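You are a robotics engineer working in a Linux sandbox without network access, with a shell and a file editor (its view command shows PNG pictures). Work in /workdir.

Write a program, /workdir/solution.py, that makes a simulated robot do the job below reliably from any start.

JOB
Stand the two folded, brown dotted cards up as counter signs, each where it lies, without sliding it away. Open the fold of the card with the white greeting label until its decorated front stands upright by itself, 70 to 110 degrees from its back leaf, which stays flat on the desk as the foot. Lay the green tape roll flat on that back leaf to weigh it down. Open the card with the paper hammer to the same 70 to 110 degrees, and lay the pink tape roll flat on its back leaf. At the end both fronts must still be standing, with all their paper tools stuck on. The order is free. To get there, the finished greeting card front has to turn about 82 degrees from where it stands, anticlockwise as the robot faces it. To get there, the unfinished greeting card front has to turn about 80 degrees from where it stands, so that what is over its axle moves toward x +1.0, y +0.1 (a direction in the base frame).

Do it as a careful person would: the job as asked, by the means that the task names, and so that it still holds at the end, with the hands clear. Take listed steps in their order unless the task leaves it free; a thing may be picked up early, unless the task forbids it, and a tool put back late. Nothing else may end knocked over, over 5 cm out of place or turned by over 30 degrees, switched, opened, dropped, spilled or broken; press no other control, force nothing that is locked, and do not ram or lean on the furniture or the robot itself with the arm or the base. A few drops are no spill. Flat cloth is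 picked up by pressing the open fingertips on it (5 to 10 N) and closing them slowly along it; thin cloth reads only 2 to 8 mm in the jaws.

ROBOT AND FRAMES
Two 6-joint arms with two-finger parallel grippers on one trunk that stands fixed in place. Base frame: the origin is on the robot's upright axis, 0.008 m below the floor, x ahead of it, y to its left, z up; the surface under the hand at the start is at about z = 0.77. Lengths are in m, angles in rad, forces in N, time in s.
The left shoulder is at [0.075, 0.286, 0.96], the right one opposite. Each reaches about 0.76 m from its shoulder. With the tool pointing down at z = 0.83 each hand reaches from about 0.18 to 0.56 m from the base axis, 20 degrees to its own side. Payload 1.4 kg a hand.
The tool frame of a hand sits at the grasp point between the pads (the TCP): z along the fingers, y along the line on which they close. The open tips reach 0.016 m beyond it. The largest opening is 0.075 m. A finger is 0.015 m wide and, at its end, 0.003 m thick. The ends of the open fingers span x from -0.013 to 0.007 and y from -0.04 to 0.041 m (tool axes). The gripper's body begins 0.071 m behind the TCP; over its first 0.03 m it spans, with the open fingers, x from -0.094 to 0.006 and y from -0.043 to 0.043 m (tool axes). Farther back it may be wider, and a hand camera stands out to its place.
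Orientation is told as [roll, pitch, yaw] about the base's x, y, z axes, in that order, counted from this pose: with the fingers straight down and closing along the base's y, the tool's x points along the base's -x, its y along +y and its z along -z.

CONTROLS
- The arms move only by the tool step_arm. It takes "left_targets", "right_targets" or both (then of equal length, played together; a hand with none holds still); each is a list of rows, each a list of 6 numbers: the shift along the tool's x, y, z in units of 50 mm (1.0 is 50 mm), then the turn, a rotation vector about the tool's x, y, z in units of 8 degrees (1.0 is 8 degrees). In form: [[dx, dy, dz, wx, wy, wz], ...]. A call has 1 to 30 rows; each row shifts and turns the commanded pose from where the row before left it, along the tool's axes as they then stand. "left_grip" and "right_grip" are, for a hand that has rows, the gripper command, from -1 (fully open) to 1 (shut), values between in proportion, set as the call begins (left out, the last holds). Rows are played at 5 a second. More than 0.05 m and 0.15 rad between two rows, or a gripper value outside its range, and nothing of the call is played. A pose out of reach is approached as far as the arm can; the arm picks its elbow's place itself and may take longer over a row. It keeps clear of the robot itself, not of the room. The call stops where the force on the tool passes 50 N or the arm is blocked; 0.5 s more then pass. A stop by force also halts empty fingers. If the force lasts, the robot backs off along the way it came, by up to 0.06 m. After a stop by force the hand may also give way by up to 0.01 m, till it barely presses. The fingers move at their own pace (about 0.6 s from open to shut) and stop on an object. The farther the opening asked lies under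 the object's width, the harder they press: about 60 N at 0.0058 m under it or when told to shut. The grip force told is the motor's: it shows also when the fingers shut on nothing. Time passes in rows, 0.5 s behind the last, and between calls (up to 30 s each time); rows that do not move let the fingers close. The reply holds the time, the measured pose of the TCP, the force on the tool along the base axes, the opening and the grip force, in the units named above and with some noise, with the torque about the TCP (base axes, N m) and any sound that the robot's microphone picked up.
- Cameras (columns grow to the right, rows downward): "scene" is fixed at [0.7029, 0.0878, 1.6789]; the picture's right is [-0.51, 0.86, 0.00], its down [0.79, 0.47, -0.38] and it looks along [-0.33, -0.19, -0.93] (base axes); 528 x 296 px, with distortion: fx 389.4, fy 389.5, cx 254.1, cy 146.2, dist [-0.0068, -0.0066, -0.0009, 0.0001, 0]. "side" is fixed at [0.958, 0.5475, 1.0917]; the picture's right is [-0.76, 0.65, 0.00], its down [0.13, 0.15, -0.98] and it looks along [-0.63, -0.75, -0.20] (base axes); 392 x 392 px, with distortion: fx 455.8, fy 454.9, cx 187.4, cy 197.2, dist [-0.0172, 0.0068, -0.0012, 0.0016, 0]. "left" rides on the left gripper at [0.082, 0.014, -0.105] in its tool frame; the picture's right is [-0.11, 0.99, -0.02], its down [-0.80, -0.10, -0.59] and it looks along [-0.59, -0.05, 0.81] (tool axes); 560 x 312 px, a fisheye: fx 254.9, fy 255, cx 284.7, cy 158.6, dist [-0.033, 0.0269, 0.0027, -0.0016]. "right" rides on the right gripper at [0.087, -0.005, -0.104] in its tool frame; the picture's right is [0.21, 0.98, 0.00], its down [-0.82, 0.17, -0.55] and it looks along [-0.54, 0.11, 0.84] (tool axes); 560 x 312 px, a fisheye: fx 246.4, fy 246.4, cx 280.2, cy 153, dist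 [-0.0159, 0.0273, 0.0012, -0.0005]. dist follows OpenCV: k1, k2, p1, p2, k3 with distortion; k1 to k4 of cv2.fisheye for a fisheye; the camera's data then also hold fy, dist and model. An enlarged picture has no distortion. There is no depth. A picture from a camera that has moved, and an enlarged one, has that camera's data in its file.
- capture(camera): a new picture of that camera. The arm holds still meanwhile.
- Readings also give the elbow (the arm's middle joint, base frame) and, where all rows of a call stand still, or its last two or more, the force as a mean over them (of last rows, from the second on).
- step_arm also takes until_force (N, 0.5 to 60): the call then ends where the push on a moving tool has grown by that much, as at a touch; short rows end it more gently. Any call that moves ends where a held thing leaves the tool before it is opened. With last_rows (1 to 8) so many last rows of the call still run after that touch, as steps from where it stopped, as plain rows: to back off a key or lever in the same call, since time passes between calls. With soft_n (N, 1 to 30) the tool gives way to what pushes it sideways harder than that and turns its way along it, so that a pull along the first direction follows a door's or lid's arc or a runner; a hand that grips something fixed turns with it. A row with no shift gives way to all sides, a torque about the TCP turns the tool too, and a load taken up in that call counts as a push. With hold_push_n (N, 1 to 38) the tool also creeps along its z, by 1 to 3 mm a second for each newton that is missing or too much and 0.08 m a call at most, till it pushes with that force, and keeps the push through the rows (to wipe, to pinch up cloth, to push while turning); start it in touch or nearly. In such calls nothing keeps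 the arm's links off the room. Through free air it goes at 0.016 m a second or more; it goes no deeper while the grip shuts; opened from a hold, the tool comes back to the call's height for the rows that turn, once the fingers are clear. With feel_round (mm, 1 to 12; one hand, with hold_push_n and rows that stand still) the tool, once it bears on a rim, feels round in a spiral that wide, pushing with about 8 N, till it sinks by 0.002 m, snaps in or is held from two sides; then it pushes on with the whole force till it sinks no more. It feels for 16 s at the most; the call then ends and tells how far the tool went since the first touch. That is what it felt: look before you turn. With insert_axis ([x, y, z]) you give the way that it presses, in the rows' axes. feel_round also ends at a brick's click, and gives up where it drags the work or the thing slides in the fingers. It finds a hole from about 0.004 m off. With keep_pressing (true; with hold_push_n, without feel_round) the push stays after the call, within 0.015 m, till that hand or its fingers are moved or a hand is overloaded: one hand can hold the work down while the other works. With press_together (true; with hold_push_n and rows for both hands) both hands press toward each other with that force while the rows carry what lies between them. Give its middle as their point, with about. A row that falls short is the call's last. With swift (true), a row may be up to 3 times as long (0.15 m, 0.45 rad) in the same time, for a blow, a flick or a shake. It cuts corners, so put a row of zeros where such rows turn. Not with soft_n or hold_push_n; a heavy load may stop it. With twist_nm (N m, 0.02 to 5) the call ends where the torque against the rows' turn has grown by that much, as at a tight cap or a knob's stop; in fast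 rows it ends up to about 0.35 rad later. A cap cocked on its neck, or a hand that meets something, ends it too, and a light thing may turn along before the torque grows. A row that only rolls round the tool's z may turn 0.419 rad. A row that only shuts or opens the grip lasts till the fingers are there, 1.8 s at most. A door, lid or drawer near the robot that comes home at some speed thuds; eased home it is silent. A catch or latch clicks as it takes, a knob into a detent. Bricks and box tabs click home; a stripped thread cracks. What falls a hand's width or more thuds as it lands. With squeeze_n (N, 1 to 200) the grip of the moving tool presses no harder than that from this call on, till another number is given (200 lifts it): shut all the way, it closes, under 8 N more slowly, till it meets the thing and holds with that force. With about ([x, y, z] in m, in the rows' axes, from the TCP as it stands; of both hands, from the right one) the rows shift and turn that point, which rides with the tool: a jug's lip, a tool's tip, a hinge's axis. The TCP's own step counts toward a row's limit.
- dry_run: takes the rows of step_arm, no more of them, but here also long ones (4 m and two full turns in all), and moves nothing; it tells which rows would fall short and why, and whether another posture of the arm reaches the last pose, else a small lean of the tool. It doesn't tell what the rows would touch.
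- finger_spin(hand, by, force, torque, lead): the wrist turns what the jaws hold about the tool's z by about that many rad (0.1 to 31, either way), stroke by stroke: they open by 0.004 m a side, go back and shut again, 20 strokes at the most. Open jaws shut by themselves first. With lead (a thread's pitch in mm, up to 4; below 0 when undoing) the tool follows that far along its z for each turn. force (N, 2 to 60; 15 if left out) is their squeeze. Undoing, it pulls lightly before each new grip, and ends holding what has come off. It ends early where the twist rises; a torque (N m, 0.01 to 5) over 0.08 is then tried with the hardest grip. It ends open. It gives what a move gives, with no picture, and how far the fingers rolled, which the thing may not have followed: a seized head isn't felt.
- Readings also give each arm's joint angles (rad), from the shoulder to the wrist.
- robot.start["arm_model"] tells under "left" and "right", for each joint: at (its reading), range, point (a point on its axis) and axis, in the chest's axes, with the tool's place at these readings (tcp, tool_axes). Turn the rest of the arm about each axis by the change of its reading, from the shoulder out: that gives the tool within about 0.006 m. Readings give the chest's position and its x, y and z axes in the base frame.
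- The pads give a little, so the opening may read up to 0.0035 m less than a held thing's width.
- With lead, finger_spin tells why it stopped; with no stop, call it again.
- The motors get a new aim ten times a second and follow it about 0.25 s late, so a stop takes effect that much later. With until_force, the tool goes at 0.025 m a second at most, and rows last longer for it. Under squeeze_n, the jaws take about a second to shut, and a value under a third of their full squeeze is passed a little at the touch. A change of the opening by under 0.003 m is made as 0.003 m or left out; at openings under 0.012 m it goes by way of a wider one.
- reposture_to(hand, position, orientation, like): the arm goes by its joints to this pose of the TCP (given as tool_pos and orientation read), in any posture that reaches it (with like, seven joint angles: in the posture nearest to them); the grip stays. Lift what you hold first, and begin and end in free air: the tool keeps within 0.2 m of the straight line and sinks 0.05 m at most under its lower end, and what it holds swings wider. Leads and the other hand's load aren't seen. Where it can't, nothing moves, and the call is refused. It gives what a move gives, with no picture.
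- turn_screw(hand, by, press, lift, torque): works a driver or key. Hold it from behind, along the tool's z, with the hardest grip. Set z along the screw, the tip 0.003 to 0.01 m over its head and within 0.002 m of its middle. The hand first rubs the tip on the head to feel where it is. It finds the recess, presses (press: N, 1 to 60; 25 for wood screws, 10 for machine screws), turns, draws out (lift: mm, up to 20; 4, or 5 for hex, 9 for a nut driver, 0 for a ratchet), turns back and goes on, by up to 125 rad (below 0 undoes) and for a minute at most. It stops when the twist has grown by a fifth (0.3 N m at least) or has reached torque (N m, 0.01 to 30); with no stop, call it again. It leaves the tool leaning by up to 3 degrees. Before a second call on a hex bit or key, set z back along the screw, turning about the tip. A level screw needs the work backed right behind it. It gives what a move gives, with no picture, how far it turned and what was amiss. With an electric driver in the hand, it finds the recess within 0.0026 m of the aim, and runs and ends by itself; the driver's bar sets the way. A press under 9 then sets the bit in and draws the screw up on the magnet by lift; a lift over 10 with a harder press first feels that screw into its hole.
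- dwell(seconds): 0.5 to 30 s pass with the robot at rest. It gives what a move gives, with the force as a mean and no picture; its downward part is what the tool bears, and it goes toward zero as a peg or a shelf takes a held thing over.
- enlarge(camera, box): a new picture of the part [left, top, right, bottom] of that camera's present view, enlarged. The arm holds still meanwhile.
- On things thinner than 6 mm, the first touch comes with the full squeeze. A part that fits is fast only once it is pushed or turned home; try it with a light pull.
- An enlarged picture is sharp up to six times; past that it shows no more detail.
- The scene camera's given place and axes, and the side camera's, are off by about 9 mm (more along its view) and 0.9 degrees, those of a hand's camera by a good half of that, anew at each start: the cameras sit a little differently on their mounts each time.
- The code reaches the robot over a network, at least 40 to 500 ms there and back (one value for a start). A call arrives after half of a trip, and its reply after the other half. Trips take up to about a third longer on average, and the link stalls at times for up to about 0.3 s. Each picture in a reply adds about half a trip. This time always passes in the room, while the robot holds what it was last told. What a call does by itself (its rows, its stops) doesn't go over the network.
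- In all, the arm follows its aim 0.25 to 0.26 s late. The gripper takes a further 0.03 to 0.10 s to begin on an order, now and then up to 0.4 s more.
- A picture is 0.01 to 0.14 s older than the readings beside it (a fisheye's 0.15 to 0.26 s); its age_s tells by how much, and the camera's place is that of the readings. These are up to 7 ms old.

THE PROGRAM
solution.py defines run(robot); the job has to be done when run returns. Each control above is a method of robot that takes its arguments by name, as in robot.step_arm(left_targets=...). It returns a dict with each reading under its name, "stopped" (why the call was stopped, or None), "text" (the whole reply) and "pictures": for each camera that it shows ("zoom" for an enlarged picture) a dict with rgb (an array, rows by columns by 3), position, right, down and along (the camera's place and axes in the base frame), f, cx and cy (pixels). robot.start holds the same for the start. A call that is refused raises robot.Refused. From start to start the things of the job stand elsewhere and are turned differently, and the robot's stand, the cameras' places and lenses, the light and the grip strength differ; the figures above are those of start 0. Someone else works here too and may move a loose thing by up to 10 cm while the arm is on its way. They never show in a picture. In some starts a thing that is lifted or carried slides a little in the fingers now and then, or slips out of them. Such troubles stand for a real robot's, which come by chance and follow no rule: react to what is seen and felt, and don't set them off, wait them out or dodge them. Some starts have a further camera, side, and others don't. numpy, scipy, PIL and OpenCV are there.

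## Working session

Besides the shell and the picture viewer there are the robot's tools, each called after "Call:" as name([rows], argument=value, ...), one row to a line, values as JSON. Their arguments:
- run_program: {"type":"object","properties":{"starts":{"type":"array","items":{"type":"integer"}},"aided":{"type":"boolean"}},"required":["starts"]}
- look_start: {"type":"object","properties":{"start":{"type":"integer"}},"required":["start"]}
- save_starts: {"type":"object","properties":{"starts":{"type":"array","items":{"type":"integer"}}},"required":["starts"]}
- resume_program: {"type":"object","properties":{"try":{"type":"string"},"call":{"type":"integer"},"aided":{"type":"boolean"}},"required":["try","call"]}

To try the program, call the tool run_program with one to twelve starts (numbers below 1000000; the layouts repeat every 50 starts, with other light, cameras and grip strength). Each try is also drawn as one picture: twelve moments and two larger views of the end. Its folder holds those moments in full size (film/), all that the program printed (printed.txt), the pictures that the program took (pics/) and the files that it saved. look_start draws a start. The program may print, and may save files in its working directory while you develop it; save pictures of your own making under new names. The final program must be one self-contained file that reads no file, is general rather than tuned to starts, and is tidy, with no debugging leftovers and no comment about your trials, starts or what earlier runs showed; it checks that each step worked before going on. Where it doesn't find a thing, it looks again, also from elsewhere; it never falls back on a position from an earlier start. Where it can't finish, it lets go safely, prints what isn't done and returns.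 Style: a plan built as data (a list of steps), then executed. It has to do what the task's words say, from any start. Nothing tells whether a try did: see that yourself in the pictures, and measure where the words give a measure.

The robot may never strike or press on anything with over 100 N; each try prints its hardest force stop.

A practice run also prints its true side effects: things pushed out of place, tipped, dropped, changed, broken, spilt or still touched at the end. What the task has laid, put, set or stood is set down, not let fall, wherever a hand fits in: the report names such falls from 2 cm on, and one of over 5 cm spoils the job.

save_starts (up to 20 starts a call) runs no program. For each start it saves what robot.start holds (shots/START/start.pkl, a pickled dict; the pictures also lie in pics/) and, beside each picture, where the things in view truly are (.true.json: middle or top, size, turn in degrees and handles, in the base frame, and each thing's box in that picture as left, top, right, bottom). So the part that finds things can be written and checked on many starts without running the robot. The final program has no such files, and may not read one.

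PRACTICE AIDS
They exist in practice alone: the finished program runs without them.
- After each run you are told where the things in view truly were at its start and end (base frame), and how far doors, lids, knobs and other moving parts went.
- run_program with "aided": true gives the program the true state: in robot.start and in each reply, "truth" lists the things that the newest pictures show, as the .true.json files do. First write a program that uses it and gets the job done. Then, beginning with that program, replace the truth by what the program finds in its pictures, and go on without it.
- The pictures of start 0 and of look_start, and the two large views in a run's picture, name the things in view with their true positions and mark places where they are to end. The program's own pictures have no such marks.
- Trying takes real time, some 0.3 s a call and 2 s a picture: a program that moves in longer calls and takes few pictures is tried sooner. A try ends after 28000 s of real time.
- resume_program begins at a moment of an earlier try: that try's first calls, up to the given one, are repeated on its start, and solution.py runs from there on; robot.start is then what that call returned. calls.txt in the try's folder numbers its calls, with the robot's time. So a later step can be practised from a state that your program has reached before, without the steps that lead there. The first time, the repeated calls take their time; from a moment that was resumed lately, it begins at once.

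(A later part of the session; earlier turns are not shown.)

```bash
cd /workdir && sed -n 420,780p main.py
```

```text
    def guesses(self, picture, middle, half):
        """Where the picture shows a ring of the roll's colour."""
        places, paint = picture.top_view(middle, half, self.desk + 0.8 * self.values[3])
        steps = np.arange(-22, 23) * CELL
        radius = np.hypot(steps[:, None], steps) / self.values[2]
        score = (mean_over(paint[self.colour], (radius > 0.68) & (radius < 1))
                 - 0.6 * mean_over(paint[self.colour], radius < 0.36)
                 - mean_over(paint['any'], (radius > 1.36) & (radius < 1.9)))
        return [(places[cell], np.r_[places[cell][:2], self.values[2:]]) for cell in peaks(score, 0.3, 0.04)]


# ---------------------------------------------------------------- arms

class Arm:
    """One arm with its camera. Poses are true ones, as far as the estimate knows the arm's errors."""
    MOUNT = np.repeat([0.005, 0.006], 3)
    ERRORS = np.repeat([0.006, 0.035, 0.01, 0.008, 0.008, 0.03], [1, 5, 6, 3, 2, 3])
    PLAY = np.repeat([0.0008, 0.002], 3)

    def __init__(self, robot, side, estimate):
        self.robot, self.side, self.estimate = robot, side, estimate
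        model = robot.start['arm_model'][side]
        used = np.linalg.norm(model['axis'], axis=1) > 0.5
        chest, axes = np.array(robot.start['chest position']), np.array(robot.start['chest axes'])
        self.rest = np.array(model['at'])[used]
        self.low, self.high = np.array(model['range'])[used].T
        self.pivots = np.array(model['point'])[used] @ axes + chest
        self.axes = np.array([unit(axis) for axis in np.array(model['axis'])[used] @ axes])
        self.tool = model['tcp'] @ axes + chest, Rotation.from_matrix((model['tool_axes'] @ axes).T).as_matrix()
        self.keys = [(side, block) for block in ('mount', 'errors', 'play')]
        for key, sigma in zip(self.keys, (self.MOUNT, self.ERRORS, self.PLAY)):
            estimate.reset(key, 0, sigma)
        # Whatever the joints' errors are, in a middle posture the tool is within millimetres of its reading.
        estimate.mean, estimate.cov = estimate.improve(
            estimate.mean, estimate.cov, self.keys[1:2], lambda x: self.true_chain(self.rest, x)[0] - self.tool[0], 0.003)
        self.joints = self.rest
        self.sent = position, tool_axes = self.read(robot.start)
        self.aim = self.last_look = self.joints
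        self.way, self.trim = np.zeros(6), np.zeros(6)
        picture = Picture(robot.start['pictures'][side])
        self.mount = tool_axes.T @ (picture.pose[0] - position), tool_axes.T @ picture.pose[1]
        self.brightest = picture.rgb.mean(-1)
        self.calibrated, self.load = False, None

    def chain(self, joints):
        """Nominal tool pose and Jacobian."""
        spin, shift, pivots, axes = np.eye(3), np.zeros(3), [], []
        for pivot, axis, angle in zip(self.pivots, self.axes, joints - self.rest):
            pivots.append(spin @ pivot + shift)
            axes.append(spin @ axis)
            spin = spin @ rotation(axis * angle)
            shift = pivots[-1] - spin @ pivot
        position = spin @ self.tool[0] + shift
        return position, spin @ self.tool[1], np.hstack([np.cross(axes, position - pivots), axes]).T

    def true_chain(self, joints, x=None):
        """As chain, with the joints' offsets, gain errors and sag, the base's lean and the gears' play."""
        errors, play = ((self.estimate.mean if x is None else x)[self.estimate.index[key]] for key in self.keys[1:])
        bent = joints + errors[:6] + errors[6:12] * (joints - self.rest)
        levers = np.sin(np.cumsum(joints[1:4])) * [1, 1, 0.7]
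        bent[1:4] += errors[12:15] * np.cumsum(levers[::-1])[::-1]
        position, axes, jacobian = self.chain(bent)
        lean = rotation([*errors[15:17], 0])
        position = self.pivots[0] + lean @ (position - self.pivots[0]) + errors[17:] + play[:3]
        return position, rotation(play[3:]) @ lean @ axes, jacobian

    def pose(self, joints=None):
        return self.true_chain(self.joints if joints is None else joints)[:2]

    def camera_on_tool(self, x):
        error = x[self.estimate.index[self.keys[0]]]
        return self.mount[0] + error[:3], rotation(error[3:]) @ self.mount[1]

    def camera(self, x):
        position, axes, _ = self.true_chain(self.joints, x)
        offset, spin = self.camera_on_tool(x)
        return position + axes @ offset, axes @ spin

    def solve(self, chain, pose, joints):
        for _ in range(30):
            position, axes, jacobian = chain(joints)
            error = np.r_[pose[0] - position, rotation_vector(pose[1] @ axes.T)]
            if np.abs(error).max() < 5e-5:
                break
            step = jacobian.T @ np.linalg.solve(jacobian @ jacobian.T + 2e-5 * np.eye(6), error)
            joints = np.clip(joints + step * min(1, 0.5 / np.abs(step).max()), self.low, self.high)
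        return joints, np.abs(error).max() < 5e-4

    def facing(self, azimuth):
        """Joints of a raised, drawn-in posture."""
        swing = np.radians(azimuth - bearing(self.pivots[3] - self.pivots[0]))
        return np.array([self.rest[0] + swing * self.axes[0][2], 0.05, 1.65, 1.35, np.pi / 2, 0])

    def reach(self, poses, joints=None):
        """Joints along straight lines through the poses, or None where the arm cannot follow."""
        if joints is None:
            joints = self.facing(bearing(poses[0][0] - self.pivots[0])) + [0, 0.6, 0, -0.8, 0, 0]
        dense, path = list(poses[:1]), []
        for (start, axes), (end, end_axes) in zip(poses, poses[1:]):
            spin = rotation_vector(end_axes @ axes.T)
            count = int(max(np.linalg.norm(end - start) / 0.02, np.linalg.norm(spin) / 0.15)) + 1
            dense += [(start + (end - start) * s, rotation(spin * s) @ axes) for s in np.arange(1, count + 1) / count]
        for pose in dense:
            joints, reached = self.solve(self.true_chain, pose, joints)
            if not reached or self.leeway(joints) < 0.03:
                return None
            path.append(joints)

    def leeway(self, joints):
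        return np.minimum(joints - self.low, self.high - joints).min()

    def body(self, width):
        """Points on the gripper, wrist and camera in the tool frame."""
        lens, spin = self.camera_on_tool(self.estimate.mean)
        housing = lens - 0.02 * spin[:, 2]
        wrist = [heading(a) * 0.034 + [-0.044, 0, z] for a in range(0, 360, 30) for z in span(-0.1, -0.24, 0.02)]
        return np.vstack([*hand_parts(width), wrist, housing + box(*[(-0.011, 0, 0.011)] * 3) @ spin.T,
                          np.linspace(housing, [-0.01, 0, housing[2]], 10)])

    def read(self, reply):
        axes = Rotation.from_euler('xyz', reply[self.side + '_orientation']).as_matrix() @ TOOL_DOWN
        pose = np.array(reply[self.side + '_tool_pos'], float), axes
        self.joints = self.solve(self.chain, pose, self.joints)[0]
        self.width = reply[self.side + '_grip_width']
        return pose

    def command(self):
        """The pose to command so that the joints, which trail, come to their aim."""
        lag = (LAG_FORTH * (1 + self.way) - LAG_BACK * (1 - self.way)) / 2
        return self.chain(np.clip(self.aim + lag + self.trim, self.low, self.high))[:2]

    def row_to(self, joints):
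        self.way = np.clip(self.way + (joints - self.aim) / 0.002, -1, 1)
        self.aim = joints
        (position, axes), self.sent = self.sent, self.command()
        spin = np.degrees(rotation_vector(axes.T @ self.sent[1]))
        return np.r_[axes.T @ (self.sent[0] - position) / 0.05, spin / 8].tolist()

    def play(self, path, pace=0.028, width=None, touching=False, **options):
        """Move along a path of joints by at most pace metres a row, easing in and out."""
        path = np.vstack([self.aim, *path])
        poses = [self.chain(joints) for joints in path]
        lengths = [max(np.linalg.norm(b[0] - a[0]) / pace, np.linalg.norm(rotation_vector(a[1].T @ b[1])) / 0.1,
                       np.abs(change).max() / 0.12, 1e-6) for a, b, change in zip(poses, poses[1:], np.diff(path, axis=0))]
        marks = np.r_[0, np.cumsum(lengths)]
        shares = np.cumsum([0.5] + [1] * int(marks[-1]) + [0.5, 0.2, 0])
        stations = np.array([np.interp(shares / shares[-1] * marks[-1], marks, joint) for joint in path.T]).T
        if width is not None:
            options[self.side + '_grip'] = float(1 - 2 * width / OPEN)
        for part in np.array_split(stations, (len(stations) + 29) // 30):
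            before = self.sent, self.aim
            try:
                reply = self.robot.step_arm(**{self.side + '_targets': [self.row_to(j) for j in part]}, **options)
            except self.robot.Refused as refusal:
                self.sent, self.aim = before
                raise Mishap(f'a move was refused: {refusal}')
            self.joints = self.aim
            self.read(reply)
            if reply['stopped'] or np.linalg.norm(self.chain(self.aim)[0] - self.chain(self.joints)[0]) > 0.03:
                self.aim, self.trim = self.joints, np.zeros(6)
                self.sent = self.command()
                raise Mishap(reply['stopped'] or 'the arm fell short')
        if not touching:
            self.trim = np.clip(self.trim + 0.7 * np.clip(self.aim - self.joints, -0.015, 0.015), -0.08, 0.08)

    def line(self, poses, pace, **options):
        path = self.reach([self.pose(self.aim), *poses], self.aim)
        if path is None:
            raise Mishap('a pose is out of reach')
        self.play(path, pace, **options)

    def look(self):
        picture = Picture(self.robot.capture(camera=self.side)['pictures'][self.side])
        axes = picture.pose[1] @ self.mount[1].T
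        self.joints = self.solve(self.chain, (picture.pose[0] - axes @ self.mount[0], axes), self.joints)[0]
        keep = 0.8 * np.exp(-np.linalg.norm(self.joints - self.last_look))
        self.estimate.fade(self.keys[2], keep, self.PLAY)
        self.last_look = self.joints
        self.brightest = np.maximum(self.brightest, picture.rgb.mean(-1))
        parts = hand_parts(self.width) + ([] if self.load is None else [self.load])
        picture.hide(parts, self.camera_on_tool(self.estimate.mean))
        picture.pose = self.camera(self.estimate.mean)
        return picture

    def fit_fingertips(self, picture):
        """Place the camera on the tool by the open fingertips, which have stayed dark in all its pictures."""
        tips, pixels = box((0.0055,), (-OPEN / 2 - 0.002, OPEN / 2 + 0.002), (TIP - 0.0005,)), []
        for tip in tips:
            at, base, beside = picture.project(tip + np.array([[0, 0, 0], [0, 0, -0.02], [0, 0.02, 0]]), self.mount)
            across = beside - at
            down = across[::-1] * [1, -1]
            down *= np.sign(down @ (base - at))
            steps = np.linspace(-1.2, 1.2, 321)
            grid = np.float32(at + steps[:, None, None] * down + steps[:, None] * across)
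            patch = cv2.remap(self.brightest, grid, None, cv2.INTER_CUBIC, borderMode=cv2.BORDER_REPLICATE)
            dark = patch < np.percentile(patch, [1, 65]) @ [0.55, 0.45]
            _, blobs, stats, _ = cv2.connectedComponentsWithStats(np.uint8(dark))
            rows, columns = np.nonzero(blobs == 1 + stats[1:, cv2.CC_STAT_AREA].argmax())
            pixels.append(grid[rows.min(), round(columns[rows < rows.min() + 8].mean())])

        def residual(x):
            return (picture.project(tips, self.camera_on_tool(x)) - pixels).ravel()

        x = self.estimate.mean
        for _ in range(3):
            x, cov = self.estimate.improve(x, self.estimate.cov, self.keys[:1], residual, 0.4)
        if np.abs(residual(x)).max() < 1.2 and np.linalg.norm(self.camera_on_tool(x)[0] - self.mount[0]) < 0.025:
            self.estimate.mean, self.estimate.cov, self.calibrated = x, cov, True


class Wedge:
    """One way for the jaws to go into a card's fold, one finger above the other."""
    SHUT, SPREAD = (np.vstack(hand_parts(width, 0.0015)) for width in (0, OPEN))

    def __init__(self, card, along, yaw, tilt, roll):
        self.card, self.along, self.yaw, self.tilt, self.roll = card, along, yaw, tilt, roll

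    def toe(self, width):
        """The corner of the lower finger that leads the way and pins the foot, in the tool frame."""
        side = -np.sign(self.roll)
        return np.array([side * 0.006 * np.sign(self.yaw), side * (width / 2 + 0.003), TIP])

    def profile(self, points, width):
        """How far the hand's points lie ahead of the toe and above it."""
        return ((points - self.toe(width)) @ attitude(self.yaw, self.tilt, self.roll).T).T[::2]

    @property
    def gap(self):
        return self.card.depth * np.sin(np.radians(max(self.card.opening, 4)))

    @property
    def margin(self):
        return 0.2 * max(self.gap - 0.02, 0)

    def pin(self):
        """The toe's distance from the fold: as near as the shut jaws get, but so that the open ones end at 90 degrees."""
        ahead, above = self.profile(self.SHUT, 0)
        above = above + self.margin
        under = above < self.gap
        fitting = (ahead + above / self.gap * self.card.depth * np.cos(self.card.values[3]))[under]
        edge = ahead[~under].max() + self.card.depth * np.cos(self.card.values[3])
        return max(fitting.max(), edge, self.profile(self.SPREAD, OPEN)[0].max())

    def final_opening(self):
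        ahead, above = self.profile(self.SPREAD, OPEN)
        return np.arctan2(above[ahead.argmax()], self.pin() - ahead.max())

    def cost(self):
        return abs(self.along) * 30 + (self.yaw / 25) ** 2 + 0.03 / max(self.card.depth - self.pin(), 0.002) - 4 * self.final_opening()

    def pose(self, out, lift, width=0.0):
        """The pose with the toe on its track, so far from the fold and so high over the foot."""
        axes = attitude(self.card.yaw + self.yaw, self.tilt, self.roll)
        along = self.along - (out - self.pin() + 0.02) * np.tan(np.radians(self.yaw))
        return self.card.at(along, out) + UP * lift - axes @ self.toe(width), axes

    def way_in(self):
        edge, out, lift = self.card.depth, self.pin(), min(self.gap / 2 - 0.0025, 0.007)
        marks = [(edge + 0.05, 0.035), (edge + 0.035, lift + 0.004), (edge + 0.02, lift), (edge + 0.008, lift),
                 (out + 0.003, min(lift, 0.002 + self.margin))]
        return [self.pose(*mark) for mark in marks]

    def poses(self):
        return self.way_in() + [self.pose(self.pin(), 0), self.pose(self.pin() - 0.005, 0, OPEN)]


def grasp_pose(place, azimuth, tilt, lift=0.0):
    """The pose that has a roll at this place between the fingers, their tips just clear of the desk."""
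    axes = attitude(azimuth, tilt)
    return place + UP * (0.0025 + lift) - axes @ [0.0055 * min(1, tilt / 25), 0, TIP], axes


# ---------------------------------------------------------------- the job

class Job:
    def __init__(self, robot):
        self.robot, self.estimate = robot, Estimate()
        self.estimate.reset('desk', 0.77, [0.02])
        self.arms = [Arm(robot, side, self.estimate) for side in ('right', 'left')]
        self.arm = None
        self.things = {'label card': Card(self.estimate), 'hammer card': Card(self.estimate),
                       'green roll': Roll(self.estimate, 'green'), 'pink roll': Roll(self.estimate, 'pink')}
        self.cards = [thing for thing in self.things.values() if isinstance(thing, Card)]

    @property
    def desk(self):
        return self.estimate['desk'][0]

    # ---- moving

    def clearance(self, arm, path, body, ignore=()):
        """Least gap between the hand and the room along a path. The fingers' ends may come near the desk."""
        points = np.array([position + body @ axes.T for position, axes in map(arm.pose, path)])
        gaps = [points[:, body[:, 2] < -0.04, 2].min() - self.desk,
                np.linalg.norm(np.maximum(np.abs(points) - TRUNK, 0), axis=-1).min()]
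        gaps += [np.linalg.norm(points[..., :2] - other.pivots[0][:2], axis=-1).min() - 0.06 for other in self.arms]
        return min(gaps + [thing.distance(points) for thing in self.things.values()
                           if thing.known and thing not in ignore])

    def choose(self, arm, options, poses_for, body, ignore=(), room=0.016):
        """The best of the (cost, *parameters) whose poses the arm can follow, with room and leeway counted in."""
        best, least = None, np.inf
        for cost, *parameters in sorted(options, key=lambda option: option[0]):
            if cost >= least:
                break
            poses = poses_for(*parameters)
            wrists = [position + axes @ arm.tool[1].T @ (arm.pivots[3] - arm.tool[0]) for position, axes in poses]
            if np.linalg.norm(wrists - arm.pivots[0], axis=1).max() > 0.6:
                continue
            path = arm.reach(poses)
            if path is None:
                continue
            gap = self.clearance(arm, path, body, ignore)
            cost += 4 * ramp(gap, room, room / 2) + 2 * ramp(arm.leeway(path), 0.25, 0.03)
            cost += 2 * ramp(path[:, 2].min(), 0.6, 0.15)
            if gap > room / 2 and cost < least:
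                best, least = parameters, cost
        return best

    def travel(self, goal, width=OPEN):
        """Go to these joints through free air, by way of higher poses if need be."""
        arm = self.arm
        body = np.vstack([arm.body(arm.width), *hand_parts(width)])
        need = min(0.02, self.clearance(arm, [arm.aim, goal], body) - 0.002)
        floor = min(self.lowest(arm.aim, body), self.lowest(goal, body), self.desk + 0.03) - 0.002

        def raised(joints, lift):
            position, axes = arm.pose(joints)
            inward = unit((arm.pivots[0] - position) * [1, 1, 0]) * ramp(position[0], 0.3, 0.5)
            return arm.solve(arm.true_chain, (position + lift * (UP + 0.6 * inward), axes), joints)[0]

        routes = [[raised(arm.aim, a), raised(goal, b)] for a, b in sorted(product((0, 0.05, 0.12), repeat=2), key=sum)]
        routes.append([raised(arm.aim, 0.08), arm.facing(bearing(arm.pose(goal)[0] - arm.pivots[0])), raised(goal, 0.08)])
        for route in routes:
            stops = [arm.aim, *route, goal]
            path = np.vstack([np.linspace(a, b, int(np.abs(b - a).max() / 0.06) + 2) for a, b in zip(stops, stops[1:])])
            if self.clearance(arm, path, body) >= need and min(self.lowest(joints, body) for joints in path) >= floor:
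                return arm.play(path, width=width)
        raise Mishap('no free way for the hand')

    def lowest(self, joints, body):
        position, axes = self.arm.pose(joints)
        return position[2] + (body @ axes[2]).min()

    def travel_to(self, pose, width=OPEN):
        path = self.arm.reach([pose])
        if path is None:
            raise Mishap('a pose is out of reach')
        self.travel(path[0], width)

    def park(self):
        self.travel(self.arm.facing(np.sign(self.arm.pivots[0][1]) * 50))

    def use(self, arm):
        """Make this the working arm, with the other one out of its way."""
        if self.arm is not arm:
            self.arm = next(other for other in self.arms if other is not arm)
            self.park()
            self.arm = arm
        if not arm.calibrated and all(card.known for card in self.cards):
```

```bash
cd /workdir && sed -n 780,1135p main.py
```

```text
        if not arm.calibrated and all(card.known for card in self.cards):
            self.calibrate()

    def choose_arm(self, plan_for):
        """Take up the first arm for which there is a plan, and give that plan."""
        for arm in self.arms:
            plan = plan_for(arm)
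            if plan is not None:
                self.use(arm)
                return plan
        raise Mishap('neither hand can get there')

    # ---- seeing

    def fit(self, picture, thing, guess, loose):
        """Fit the thing's outline to the picture, starting from a guess. Keeps the result if it is good."""
        arm, estimate = self.arm, self.estimate
        keys, own, desk = [*arm.keys, thing, 'desk'], estimate.index[thing], estimate.index['desk'][0]
        x, prior = estimate.mean, estimate.loosened(thing, loose)

        def pixels_of(spots, x):
            return picture.project(thing.points(x[own], x[desk], spots), arm.camera(x))

        spots = thing.outline(guess, self.desk, picture.pose[0])[0][0]
        target = picture.project(thing.points(guess, self.desk, spots))
        for _ in range(3):
            x, cov = estimate.improve(x, prior, keys, lambda x: (pixels_of(spots, x) - target).ravel(), 8)
        for reach in (9, 7, 5, 3, 2, 2):
            spots, colours = thing.outline(x[own], x[desk], arm.camera(x)[0])
            pixels = pixels_of(spots, x)
            shown = picture.shows(pixels[0])
            if shown.mean() < 0.3:
                return False
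            target, normal, found = picture.find_edges(pixels[:, shown], colours[shown], reach)
            if found.mean() < 0.4:
                return False

            def residual(x):
                return ((pixels_of(spots[0][shown], x) - target) * normal).sum(1)[found]

            x, cov = estimate.improve(x, prior, keys, residual, 1.0, reach / 3)
        matched = (np.abs(residual(x)) < 1.2).sum() / shown.sum()
        surprise = (x - estimate.mean) @ np.linalg.solve(prior, x - estimate.mean)
        if matched < 0.7 or surprise > 40:
            return False
        estimate.mean, estimate.cov, picture.pose = x, cov, arm.camera(x)
        return True

    def guesses(self, picture, thing, middle, half):
        others = [other for other in self.things.values()
                  if other is not thing and other.known and type(other) is type(thing) is Card]
        return [(place, values) for place, values in thing.guesses(picture, middle, half)
                if all(np.linalg.norm(place - other.middle) > 0.09 for other in others)]

    def measure(self, picture, thing, near=None):
        """Update a thing from a hand picture, also if it has moved. Tells whether it was seen."""
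        def fits(guess):
            return any(self.fit(picture, thing, guess, loose) for loose in (thing.NUDGED, thing.MOVED))

        if thing.known and fits(thing.complete(picture, thing.values)):
            return True
        for _, guess in self.guesses(picture, thing, thing.middle if near is None else near, 0.2):
            if not thing.known:
                self.estimate.reset(thing, guess, thing.UNKNOWN)
            if fits(guess):
                thing.known = True
                return True
        return False

    def view(self, place, distance=0.27, elevation=55, swing=0, roll=None, card=None):
        """Take a picture of a place from about this distance and direction; of a card, not along its front."""
        arm = self.arm
        radial = bearing(place - arm.pivots[0])
        sight = turn([0, 1, 0], 21)
        rolls = (0, -80, 80) if roll is None else (roll, roll / 2, 0)

        def poses_for(azimuth, height, spin, away):
            axes = attitude(azimuth, 90 - height, spin)
            return [(place - axes[:, 2] * away - axes @ sight @ arm.mount[0], axes @ sight)]

        options, now = [], arm.pose()[1]
        for aside, height, spin, more in product((-40, -20, 0, 20, 40), range(25, 76, 10), set(rolls), (0, 0.05, 0.1)):
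            axes = attitude(radial + aside, 90 - height, spin)
            cost = abs(aside - swing) / 40 + abs(height - elevation) / 20 + 10 * more
            cost += np.linalg.norm(rotation_vector(now.T @ axes @ sight)) if roll is None else abs(spin - roll) / 30
            if card:
                across = card.at(0, 1, card.opening + 90) - card.at(0, 0)
                cost += 6 * ramp(abs(across @ axes[:, 2]), 0.45, 0) + 2 * ramp(heading(card.yaw) @ axes[:, 2], 0.3, 0)
            options.append((cost, radial + aside, height, spin, distance + more))
        best = self.choose(arm, options, poses_for, arm.body(OPEN), room=0.04)
        if best is None:
            raise Mishap('no place to look from')
        self.travel_to(poses_for(*best)[0])
        return arm.look()

    def likely_places(self, thing):
        """Where to look for a thing, and from how far: where it was, where the scene camera has it, all over."""
        if thing.known:
            middle = (thing.middle + thing.at(0, thing.depth / 2, thing.opening)) / 2 if thing in self.cards else thing.middle
            yield from ((middle, 0.28, 55, 0), (middle, 0.36, 45, -20), (middle, 0.32, 65, 20))
        scene = Picture(self.robot.capture(camera='scene')['pictures']['scene'])
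        for place, _ in self.guesses(scene, thing, (0.55, 0), 0.44):
            yield place, 0.3, 55, 0
        for x, y in product((0.6, 0.4) if thing in self.cards else (0.27, 0.42, 0.58), (-0.25, 0, 0.25)):
            yield np.array([x, y, self.desk]), 0.36, 55, 0

    def find(self, thing):
        for place, *direction in self.likely_places(thing):
            with suppress(Mishap):
                picture = self.view(place, *direction, card=thing if thing in self.cards and thing.known else None)
                if self.measure(picture, thing, place):
                    return picture
        raise Mishap('a thing is nowhere to be seen')

    def calibrate(self):
        """Learn the working arm's errors from views of the cards in different postures."""
        views = [(0.24, 45, -20, 70), (0.33, 55, 20, 0), (0.24, 35, 0, -70), (0.3, 45, -20, 0), (0.27, 55, 20, 40)]
        count = 0
        for view, card in product(views, self.cards):
            picture = self.view(card.middle, *view, card=card)
            if self.measure(picture, card):
                count += 1
                for other in set(self.cards) - {card}:
                    self.fit(picture, other, other.values, other.NUDGED)
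            if count >= 6:
                self.arm.fit_fingertips(picture)
                if self.arm.calibrated:
                    return
        raise Mishap('the hand camera could not be calibrated')

    # ---- survey

    def survey_done(self):
        return self.arm is not None and self.arm.calibrated

    def survey(self):
        self.use(self.arms[0])
        contrast = [card.label_contrast(self.find(card)) for card in self.cards]
        self.things['hammer card'], self.things['label card'] = (self.cards[i] for i in np.argsort(contrast))
        self.calibrate()
        for thing in self.things.values():
            if not thing.known:
                self.find(thing)

    # ---- standing a card up

    def stand_done(self, card):
        self.find(card)
        return 77 < card.opening < 108

    def confirm(self, thing):
        """Take a close look just before touching a thing."""
        before = thing.middle
        if not self.measure(self.arm.look(), thing) or np.linalg.norm(thing.middle - before) > 0.012:
            raise Mishap('a thing is not where it was')

    def stand(self, card):
        """Go into the fold with shut jaws, pin the foot with the lower finger and open the jaws."""
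        if card.opening > 90:
            raise Mishap('the front leans too far back')
        wedges = [Wedge(card, *parameters) for parameters
                  in product((0, -0.025, 0.025, -0.05, 0.05), range(-40, 41, 10), (53, 57, 60.5), (90, -90))]
        wedge, = self.choose_arm(lambda arm: self.choose(arm, [(wedge.cost(), wedge) for wedge in wedges], Wedge.poses,
                                                         arm.body(0), [card], 0.007))
        arm = self.arm
        self.travel_to(wedge.way_in()[0], width=0)
        for station in (1, 2, 3) if card.opening < 20 else (2,):
            arm.line([wedge.way_in()[station]], 0.005)
            self.confirm(card)
        way_in, out = wedge.way_in(), wedge.pin()
        arm.line(way_in[3:], 0.006)
        for width in np.linspace(0, OPEN, STEPS + 1):
            arm.line([wedge.pose(out, -PRESS, width)], 0.006 if width else 0.003, width=width, touching=True)
        self.estimate.expect(card, np.r_[card.values[:3], wedge.final_opening()], [0.005, 0.005, 0.05, 0.3])
        for width in np.linspace(OPEN, 0.015, 4):
            arm.line([wedge.pose(out, 0.008, width)], 0.005, width=width)
        arm.line([wedge.pose(card.depth + 0.04, 0.012, width)], 0.012)

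    # ---- weighing a foot down

    def weigh_done(self, card, roll):
        picture = self.find(card)
        if not (roll.known and np.linalg.norm(roll.middle - card.middle) < 0.1 and self.measure(picture, roll)):
            self.find(roll)
        along, out, _ = card.on_leaf(card.values, card.desk, 0, roll.middle)
        margin = np.min(card.values[4:] / 2 - np.abs([along, out - card.depth / 2]))
        return margin > roll.values[2] - 0.003

    def loaded_body(self, arm, roll, tilt):
        position, axes = grasp_pose(roll.middle, 0, tilt)
        rims = np.array([heading(a) + UP * level for a in range(0, 360, 20) for level in (0, 1)])
        return (roll.points(roll.values, roll.desk, rims) - position) @ axes

    def pick_azimuth(self, arm, roll, place, tilt):
        """From which side the hand best comes to a roll at this place, or None."""
        radial = bearing(place - arm.pivots[0])
        plan = self.choose(arm, [(abs(aside) / 30, radial + aside) for aside in range(-90, 91, 15)],
                           lambda azimuth: [grasp_pose(place, azimuth, tilt, lift) for lift in (0.045, 0)],
                           arm.body(OPEN), [roll])
        return plan and plan[0]

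    def carry_route(self, arm, roll, tilt, start, end):
        """Poses that take a held roll level from start to end, round what is in the way; or None."""
        ways = []
        for aside in (0, -0.06, 0.06, -0.12, 0.12):
            middle = (start[0] + end[0]) / 2 + aside * np.cross(UP, unit(end[0] - start[0] + 1e-9))
            ways.append([start, (middle, attitude(bearing(middle - arm.pivots[0]), tilt)), end])
        ways.insert(0, [start, end])
        body = np.vstack([arm.body(2 * roll.values[2]), self.loaded_body(arm, roll, tilt)])
        plan = self.choose(arm, [(0.3 * i, i) for i in range(len(ways))], ways.__getitem__, body, [roll])
        return plan and ways[plan[0]]

    def plan_transfer(self, arm, roll, options, poses_for):
        """options: (cost, tilt, *rest) for the poses of setting down. Gives the pick's azimuth and an option."""
        while options:
            plan = self.choose(arm, options, poses_for, arm.body(0.062), [roll])
            if plan is None:
                break
            azimuth = self.pick_azimuth(arm, roll, roll.middle, plan[0])
            if azimuth is not None and self.carry_route(
                    arm, roll, plan[0], grasp_pose(roll.middle, azimuth, plan[0], CARRY), poses_for(*plan)[0]):
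                return azimuth, plan
            options = [option for option in options if option[1] != plan[0]]
        return None

    def pick(self, roll, azimuth, tilt):
        arm = self.arm
        self.travel_to(grasp_pose(roll.middle, azimuth, tilt, 0.045))
        self.confirm(roll)
        for lift in (0.02, 0):
            arm.line([grasp_pose(roll.middle, azimuth, tilt, lift)], 0.006)
            self.confirm(roll)
        arm.play([arm.aim], width=0, touching=True, squeeze_n=15)
        arm.play([arm.aim], touching=True)
        if abs(arm.width - 2 * roll.values[2] + 0.002) > 0.006:
            raise Mishap('the jaws missed the roll')
        arm.load = self.loaded_body(arm, roll, tilt)

    def set_down(self):
        """Lower the held roll where it is, let go and lift the hand clear."""
        arm = self.arm
        position, axes = arm.pose(arm.aim)
        resting = position - UP * (self.lowest(arm.aim, arm.load) - self.desk)
        arm.line([(resting - 0.0015 * UP, axes)], 0.004, touching=True)
        arm.load = None
        arm.play([arm.aim], width=0.062, touching=True)
        arm.line([(resting + CARRY * UP, axes)], 0.006)

    def transfer(self, roll, azimuth, plan, poses_for, card=None):
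        arm, tilt = self.arm, plan[0]
        self.pick(roll, azimuth, tilt)
        try:
            lifted = grasp_pose(roll.middle, azimuth, tilt, CARRY)
            route = self.carry_route(arm, roll, tilt, lifted, poses_for(*plan)[0])
            if route is None:
                raise Mishap('no free way for the roll')
            arm.line(route[:1], 0.008)
            arm.line(route[1:], 0.02)
            if card:
                self.confirm(card)
            arm.line(poses_for(*plan)[1:], 0.01)
            self.set_down()
        finally:
            self.estimate.expect(roll, (arm.pose()[0] + 0.008 * arm.pose()[1][:, 2])[:2], [0.01, 0.01])
        arm.line(poses_for(*plan)[:1], 0.015)

    def bring_closer(self, roll, card):
        """Move a roll from where it cannot be taken to the card to a free spot before the robot."""
        for arm in self.arms:
            def poses_for(tilt, x, y):
                place = np.array([x, y, self.desk])
                return [grasp_pose(place, bearing(place - arm.pivots[0]), tilt, lift) for lift in (CARRY, 0.01)]

            spots = [np.array([x, y, self.desk]) for x, y in product((0.33, 0.37, 0.41), span(-0.16, 0.12, 0.04))]
            spots = [spot for spot in spots if all(np.linalg.norm(spot - thing.middle) > (0.16 if thing in self.cards else 0.08)
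                                                   for thing in self.things.values())]
            options = [(10 * np.linalg.norm(spot - roll.middle) + abs(tilt - 20) / 30, tilt, *spot[:2])
                       for spot in spots for tilt in (-20, -10, 0, 10, 20, 35, 45)]
            found = self.plan_transfer(arm, roll, options, poses_for)
            if found:
                self.use(arm)
                return self.transfer(roll, *found, poses_for)
        raise Mishap('neither hand can take the roll')

    def weigh(self, card, roll):
        if card.opening < 65:
            raise Mishap('the card does not stand')

        def poses_for(tilt, along, out, yaw):
            place = card.at(along, out)
            return [grasp_pose(place - heading(card.yaw + yaw) * back, card.yaw + yaw, tilt, lift)
                    for back, lift in ((0.05, CARRY), (0, 0.01))]

        options = [(abs(tilt - 40) / 10 + (yaw / 40) ** 2 + np.hypot(along, more) * 70, tilt, along, card.depth / 2 + 0.004 + more, yaw)
                   for tilt, along, more, yaw
                   in product((40, 45, 49, 32), (0, -0.02, 0.02, -0.04, 0.04), (0, 0.01, 0.02), range(-60, 61, 15))]
        for arm in self.arms:
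            found = self.plan_transfer(arm, roll, options, poses_for)
            if found:
                self.use(arm)
                return self.transfer(roll, *found, poses_for, card)
        self.bring_closer(roll, card)

    # ---- running the plan

    def back_off(self):
        """Put down what is held, and draw the hand back and up."""
        arm = self.arm
        if arm.load is not None:
            arm.play([arm.aim], width=0, touching=True)
            if arm.width > 0.01:
                self.set_down()
        arm.load = None
        position, axes = arm.pose(arm.aim)
        if position[2] < self.desk + 0.1:
            if abs(axes[2, 1]) < 0.5:
                arm.play([arm.aim], width=OPEN)
                arm.line([(position + 0.03 * UP, axes)], 0.008)
            else:
                arm.line([(position + 0.01 * UP, axes), (position + 0.01 * UP - 0.08 * axes[:, 2], axes)], 0.008)

    def carry_out(self, action, *names):
        """Do a step until its check holds. Tells whether it does."""
        things = [self.things[name] for name in names]
        for remaining in range(ATTEMPTS[action], -1, -1):
            try:
                if getattr(self, action + '_done')(*things):
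                    return True
                if remaining:
                    getattr(self, action)(*things)
            except Mishap as mishap:
                print(action, *names, '-', mishap)
                try:
                    self.back_off()
                except Mishap as second:
                    print('backing off -', second)
        return False


def run(robot):
    job = Job(robot)
    undone = PLAN[1:]
    if job.carry_out(*PLAN[0]):
        for _ in ('work', 'review'):
            undone = [step for step in PLAN[1:] if not job.carry_out(*step)]
    try:
        job.park()
    except Mishap as mishap:
        print('parking -', mishap)
    for step in undone:
        print('not done:', *step)
```

```bash
cd /workdir && cat dev/build.sh dev/dbg.py dev/rec.py dev/drift.py dev/brief.sh dev/off.py dump.py
```

```text
cd /workdir; cat main.py dev/dbg.py dev/rec.py > solution.py; python3 -c "import ast;ast.parse(open('solution.py').read())"


# ---- development probes
import sys as _sys, time as _time
_LOG = open('dbg.txt', 'w')
np.set_printoptions(precision=1, suppress=True, linewidth=200)
def _p(*a): print(*a, file=_LOG, flush=True)
_S = {'truth': {}, 'n': 0, 'clock': 0}
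_NAMES = {'label card': 'finished greeting card', 'hammer card': 'unfinished greeting card', 'green roll': 'green paper tape roll', 'pink roll': 'pink paper tape roll'}
_m0 = Job.measure
def _measure(self, picture, thing, near=None):
    _S['fits'] = []
    ok = _m0(self, picture, thing, near)
    name = [k for k, v in self.things.items() if v is thing][0]; v = thing.values
    T = {t['name']: t for t in self.robot.log[-1][2].get('truth', [])}; s = ''
    if isinstance(thing, Card):
        s = 'xy %s yaw %.1f open %.1f size %s' % (v[:2] * 1000, thing.yaw, thing.opening, v[4:] * 1000); t = T.get(_NAMES[name] + ' front')
        if t: s += ' | true %s yaw %.1f open %s' % (np.array(t['pivot']) * 1000, bearing(np.cross(t['axis'], UP)), t['now'])
    else:
        s = str(v * 1000); t = T.get(_NAMES[name])
        if t: s += ' | true %s tilt %s' % (np.array(t['centre']) * 1000, t['tilt'])
    n = len(self.robot.log) - 1
    _p('  #%d see' % n, name, ok, _S['fits'], s, 'desk %.1f' % (self.desk * 1000))
    im = np.clip(picture.rgb[:, :, ::-1], 0, 255).astype(np.uint8).copy()
    px = picture.project(thing.points(v, self.desk, thing.outline(v, self.desk, picture.pose[0])[0][0]))
    for a in px[picture.shows(px)]: cv2.circle(im, tuple(int(k) for k in a.round()), 1, (0, 255, 0) if ok else (255, 0, 255), -1)
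    _S.setdefault('ims', {})[n] = cv2.imencode('.jpg', im)[1]
    return ok
Job.measure = _measure
_f0 = Job.fit
def _fit(self, *a):
    got = {}
    def prof(frame, event, arg):
        if event == 'return' and frame.f_code is _f0.__code__: got.update(frame.f_locals)
    def tr(frame, event, arg):
        if frame.f_code is _f0.__code__:
            frame.f_trace_lines = False
            return lambda f, e, a: prof(f, e, a)
    _sys.settrace(tr)
    try: ok = _f0(self, *a)
    finally: _sys.settrace(None)
    _S.setdefault('fits', []).append('%.2f/%d/%.0f' % (got['matched'], got['shown'].sum(), got['surprise']) if 'matched' in got else 'x%d' % got['shown'].sum())
    return ok
Job.fit = _fit
def _wrap(name):
    f = getattr(Job, name)
    def g(self, *a, **k):
        _p('#%d' % (len(self.robot.log) - 1), name, 'cpu %.0f' % _time.process_time()); return f(self, *a, **k)
    setattr(Job, name, g)
for _n in ('stand', 'weigh', 'pick', 'set_down', 'bring_closer', 'back_off', 'calibrate', 'park'): _wrap(_n)
_c0 = Job.choose
def _choose(self, arm, options, poses_for, body, ignore=(), room=0.016):
    r = _c0(self, arm, options, poses_for, body, ignore, room); who = _sys._getframe(1).f_code.co_qualname
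    if 'view' not in who:
        s = ''
        if r is not None:
            path = arm.reach(poses_for(*r)); s = 'gap %.1f leeway %.2f elbow %.2f' % (1000 * self.clearance(arm, path, body, ignore), arm.leeway(path), path[:, 2].min())
        _p('  choose', who.split('.')[1], arm.side, r and [(x.along, x.yaw, x.tilt, x.roll, 'pin %.1f' % (1000 * x.pin())) if isinstance(x, Wedge) else round(float(x), 3) for x in r], s)
    return r
Job.choose = _choose
_l0 = Arm.line
def _line(self, poses, pace, **k):
    try: _l0(self, poses, pace, **k)
    finally:
        p, R = self.pose(); r = self.robot.log[-1][2]
        low = min((p + R @ [x, y * (self.width / 2 + .003), TIP])[2] for x in (-.006, .006) for y in (-1, 1)) - self.estimate['desk'][0]
        T = {t['name']: t for t in r.get('truth', [])}
        s = ' '.join('%s %s/%s' % (np.array(T[n + ' front']['pivot'][:2]) * 1000, T[n + ' front']['now'], T.get(n, {}).get('tilt')) for n in list(_NAMES.values())[:2] if n + ' front' in T and np.linalg.norm(T[n + ' front']['centre'] - p) < .13)
        _p('    #%d line err' % (len(self.robot.log) - 1), (p - poses[-1][0]) * 1000, 'tip h %.1f w %.1f' % (low * 1000, self.width * 1000), 'Fz', r.get(self.side + '_force', [0] * 3)[2], s)
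Arm.line = _line
_t0 = Arm.fit_fingertips
def _tips(self, picture):
    a = self.estimate[self.keys[0]][:3] * 1000; _t0(self, picture)
    _p('  tips', self.calibrated, a, '->', self.estimate[self.keys[0]][:3] * 1000, 'off', np.degrees(self.estimate[self.keys[1]][:6]))
Arm.fit_fingertips = _tips
_e0 = Mishap.__init__
Mishap.__init__ = lambda s, *a: (_p('!!', *a), _e0(s, *a))[1]
_r0 = run
def run(robot):
    try: _r0(robot)
    finally:
        import pickle
        with open('ims.pkl', 'wb') as f: pickle.dump(_S.get('ims', {}), f)


# ---- development recorder
import pickle as _pk
_inner = run
class _Rec:
    def __init__(s, robot):
        s._r = robot; s.start = robot.start; s.Refused = robot.Refused; s.log = [('start', {}, robot.start)]
    def __getattr__(s, name):
        f = getattr(s._r, name)
        def g(**kw):
            r = f(**kw); s.log.append((name, kw, r)); return r
        return g
def run(robot):
    rec = _Rec(robot)
    try:
        _inner(rec)
    finally:
        with open('log.pkl', 'wb') as f: _pk.dump(rec.log, f)
import sys,re,numpy as np
# per action: sequence of (shift along inward, along fold, opening)
for d in sys.argv[1:]:
    print('==',d); cur=None; P={}; Y={}; line=''; P0={}; Y0={}; A={}
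    for l in open(d+'/dbg.txt'):
        m=re.search(r'see (label|hammer) card.*true \[\s*(\S+)\s+(\S+)\s+\S+\s*\] yaw (\S+) open (\S+)',l)
        if m:
            cur=m[1]; P[cur]=np.array([float(m[2]),float(m[3])]); Y[cur]=float(m[4]); A[cur]=float(m[5])
        m=re.match(r'#(\d+) (stand|set_down|weigh|park)',l)
        if m:
            if line: print(line)
            line=''
            if m[2] in("stand",'set_down'):
                P0.setdefault(cur,P[cur]); Y0.setdefault(cur,Y[cur])
                line='%s %s #%s %.0f:'%(cur[0],m[2],m[1],A[cur]); ref=P[cur].copy(); y=np.radians(Y[cur]); last=None
        if line:
            for m in re.finditer(r'\[\s*(\S+)\s+(\S+)\s*\] (\S+)/(\S+)',l if 'line' in l else ''):
                p=np.array([float(m[1]),float(m[2])])-ref
                if np.linalg.norm(p)<80:
                    s=' (%.0f,%.0f|%.0f%s)'%(p@[np.cos(y),np.sin(y)]+0.001,p@[-np.sin(y),np.cos(y)]+0.001,float(m[3]),'' if m[4] in('0','None') else ' T'+m[4])
                    if s!=last: line+=s
                    last=s
    for k in P0: print('  total',k,'%.0f mm %.1f deg open %.1f'%(np.linalg.norm(P[k]-P0[k]),Y[k]-Y0[k],A[k]))
# brief view of dbg.txt: plans, mishaps, failed or odd looks
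for d in "$@"; do echo "== $d"; grep -E "choose (stand|plan_transfer)|!!|False|\['[^]]*,[^]]*\]|tips|bring" $d/dbg.txt | cut -c1-230; tail -6 $d/dbg.txt | cut -c1-200; done
import sys,pickle,time; sys.path.insert(0,'/workdir')
import main; from main import *; from dump import truth
np.set_printoptions(precision=1,suppress=True,linewidth=200)
class R: pass
def job_for(s,opening=None):
    r=R(); r.start=pickle.load(open(f'shots/{s}/start.pkl','rb')); j=Job(r); T=truth(s)
    for k,n in (('label card','finished greeting card front'),('hammer card','unfinished greeting card front')):
        t=T[n]; c=j.things[k]; c.known=True
        j.estimate.reset(c,[*t['pivot'][:2],np.radians(bearing(np.cross(t['axis'],UP))),np.radians(opening or t['now']),.149,.105],c.UNKNOWN); j.estimate.reset('desk',t['pivot'][2],[.01])
    for k in('green','pink'):
        c=j.things[k+' roll']; c.known=True; j.estimate.reset(c,[*T[k+' paper tape roll']['centre'][:2],.022,.015],c.UNKNOWN)
    j.arm=j.arms[0]
    return j
import json,pickle,glob,sys
import numpy as np
def truth(s):
    T={}
    for f in glob.glob(f'shots/{s}/pics/*.true.json'):
        for t in json.load(open(f))['things']: T[t['name']]=t
    return T
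if __name__=='__main__':
  for s in range(int(sys.argv[1]),int(sys.argv[2])):
    T=truth(s)
    print('---',s)
    for n in ['finished greeting card','unfinished greeting card']:
        a=T.get(n);b=T.get(n+' front')
        print(n[:5],a and (a['centre'],a['size'],a['yaw']),b and (b['handles'],b['axis'],b['pivot'],b['now']))
    print([ (T[n]['centre'],T[n]['size'],T[n]['tilt']) for n in ['green paper tape roll','pink paper tape roll'] if n in T])
```

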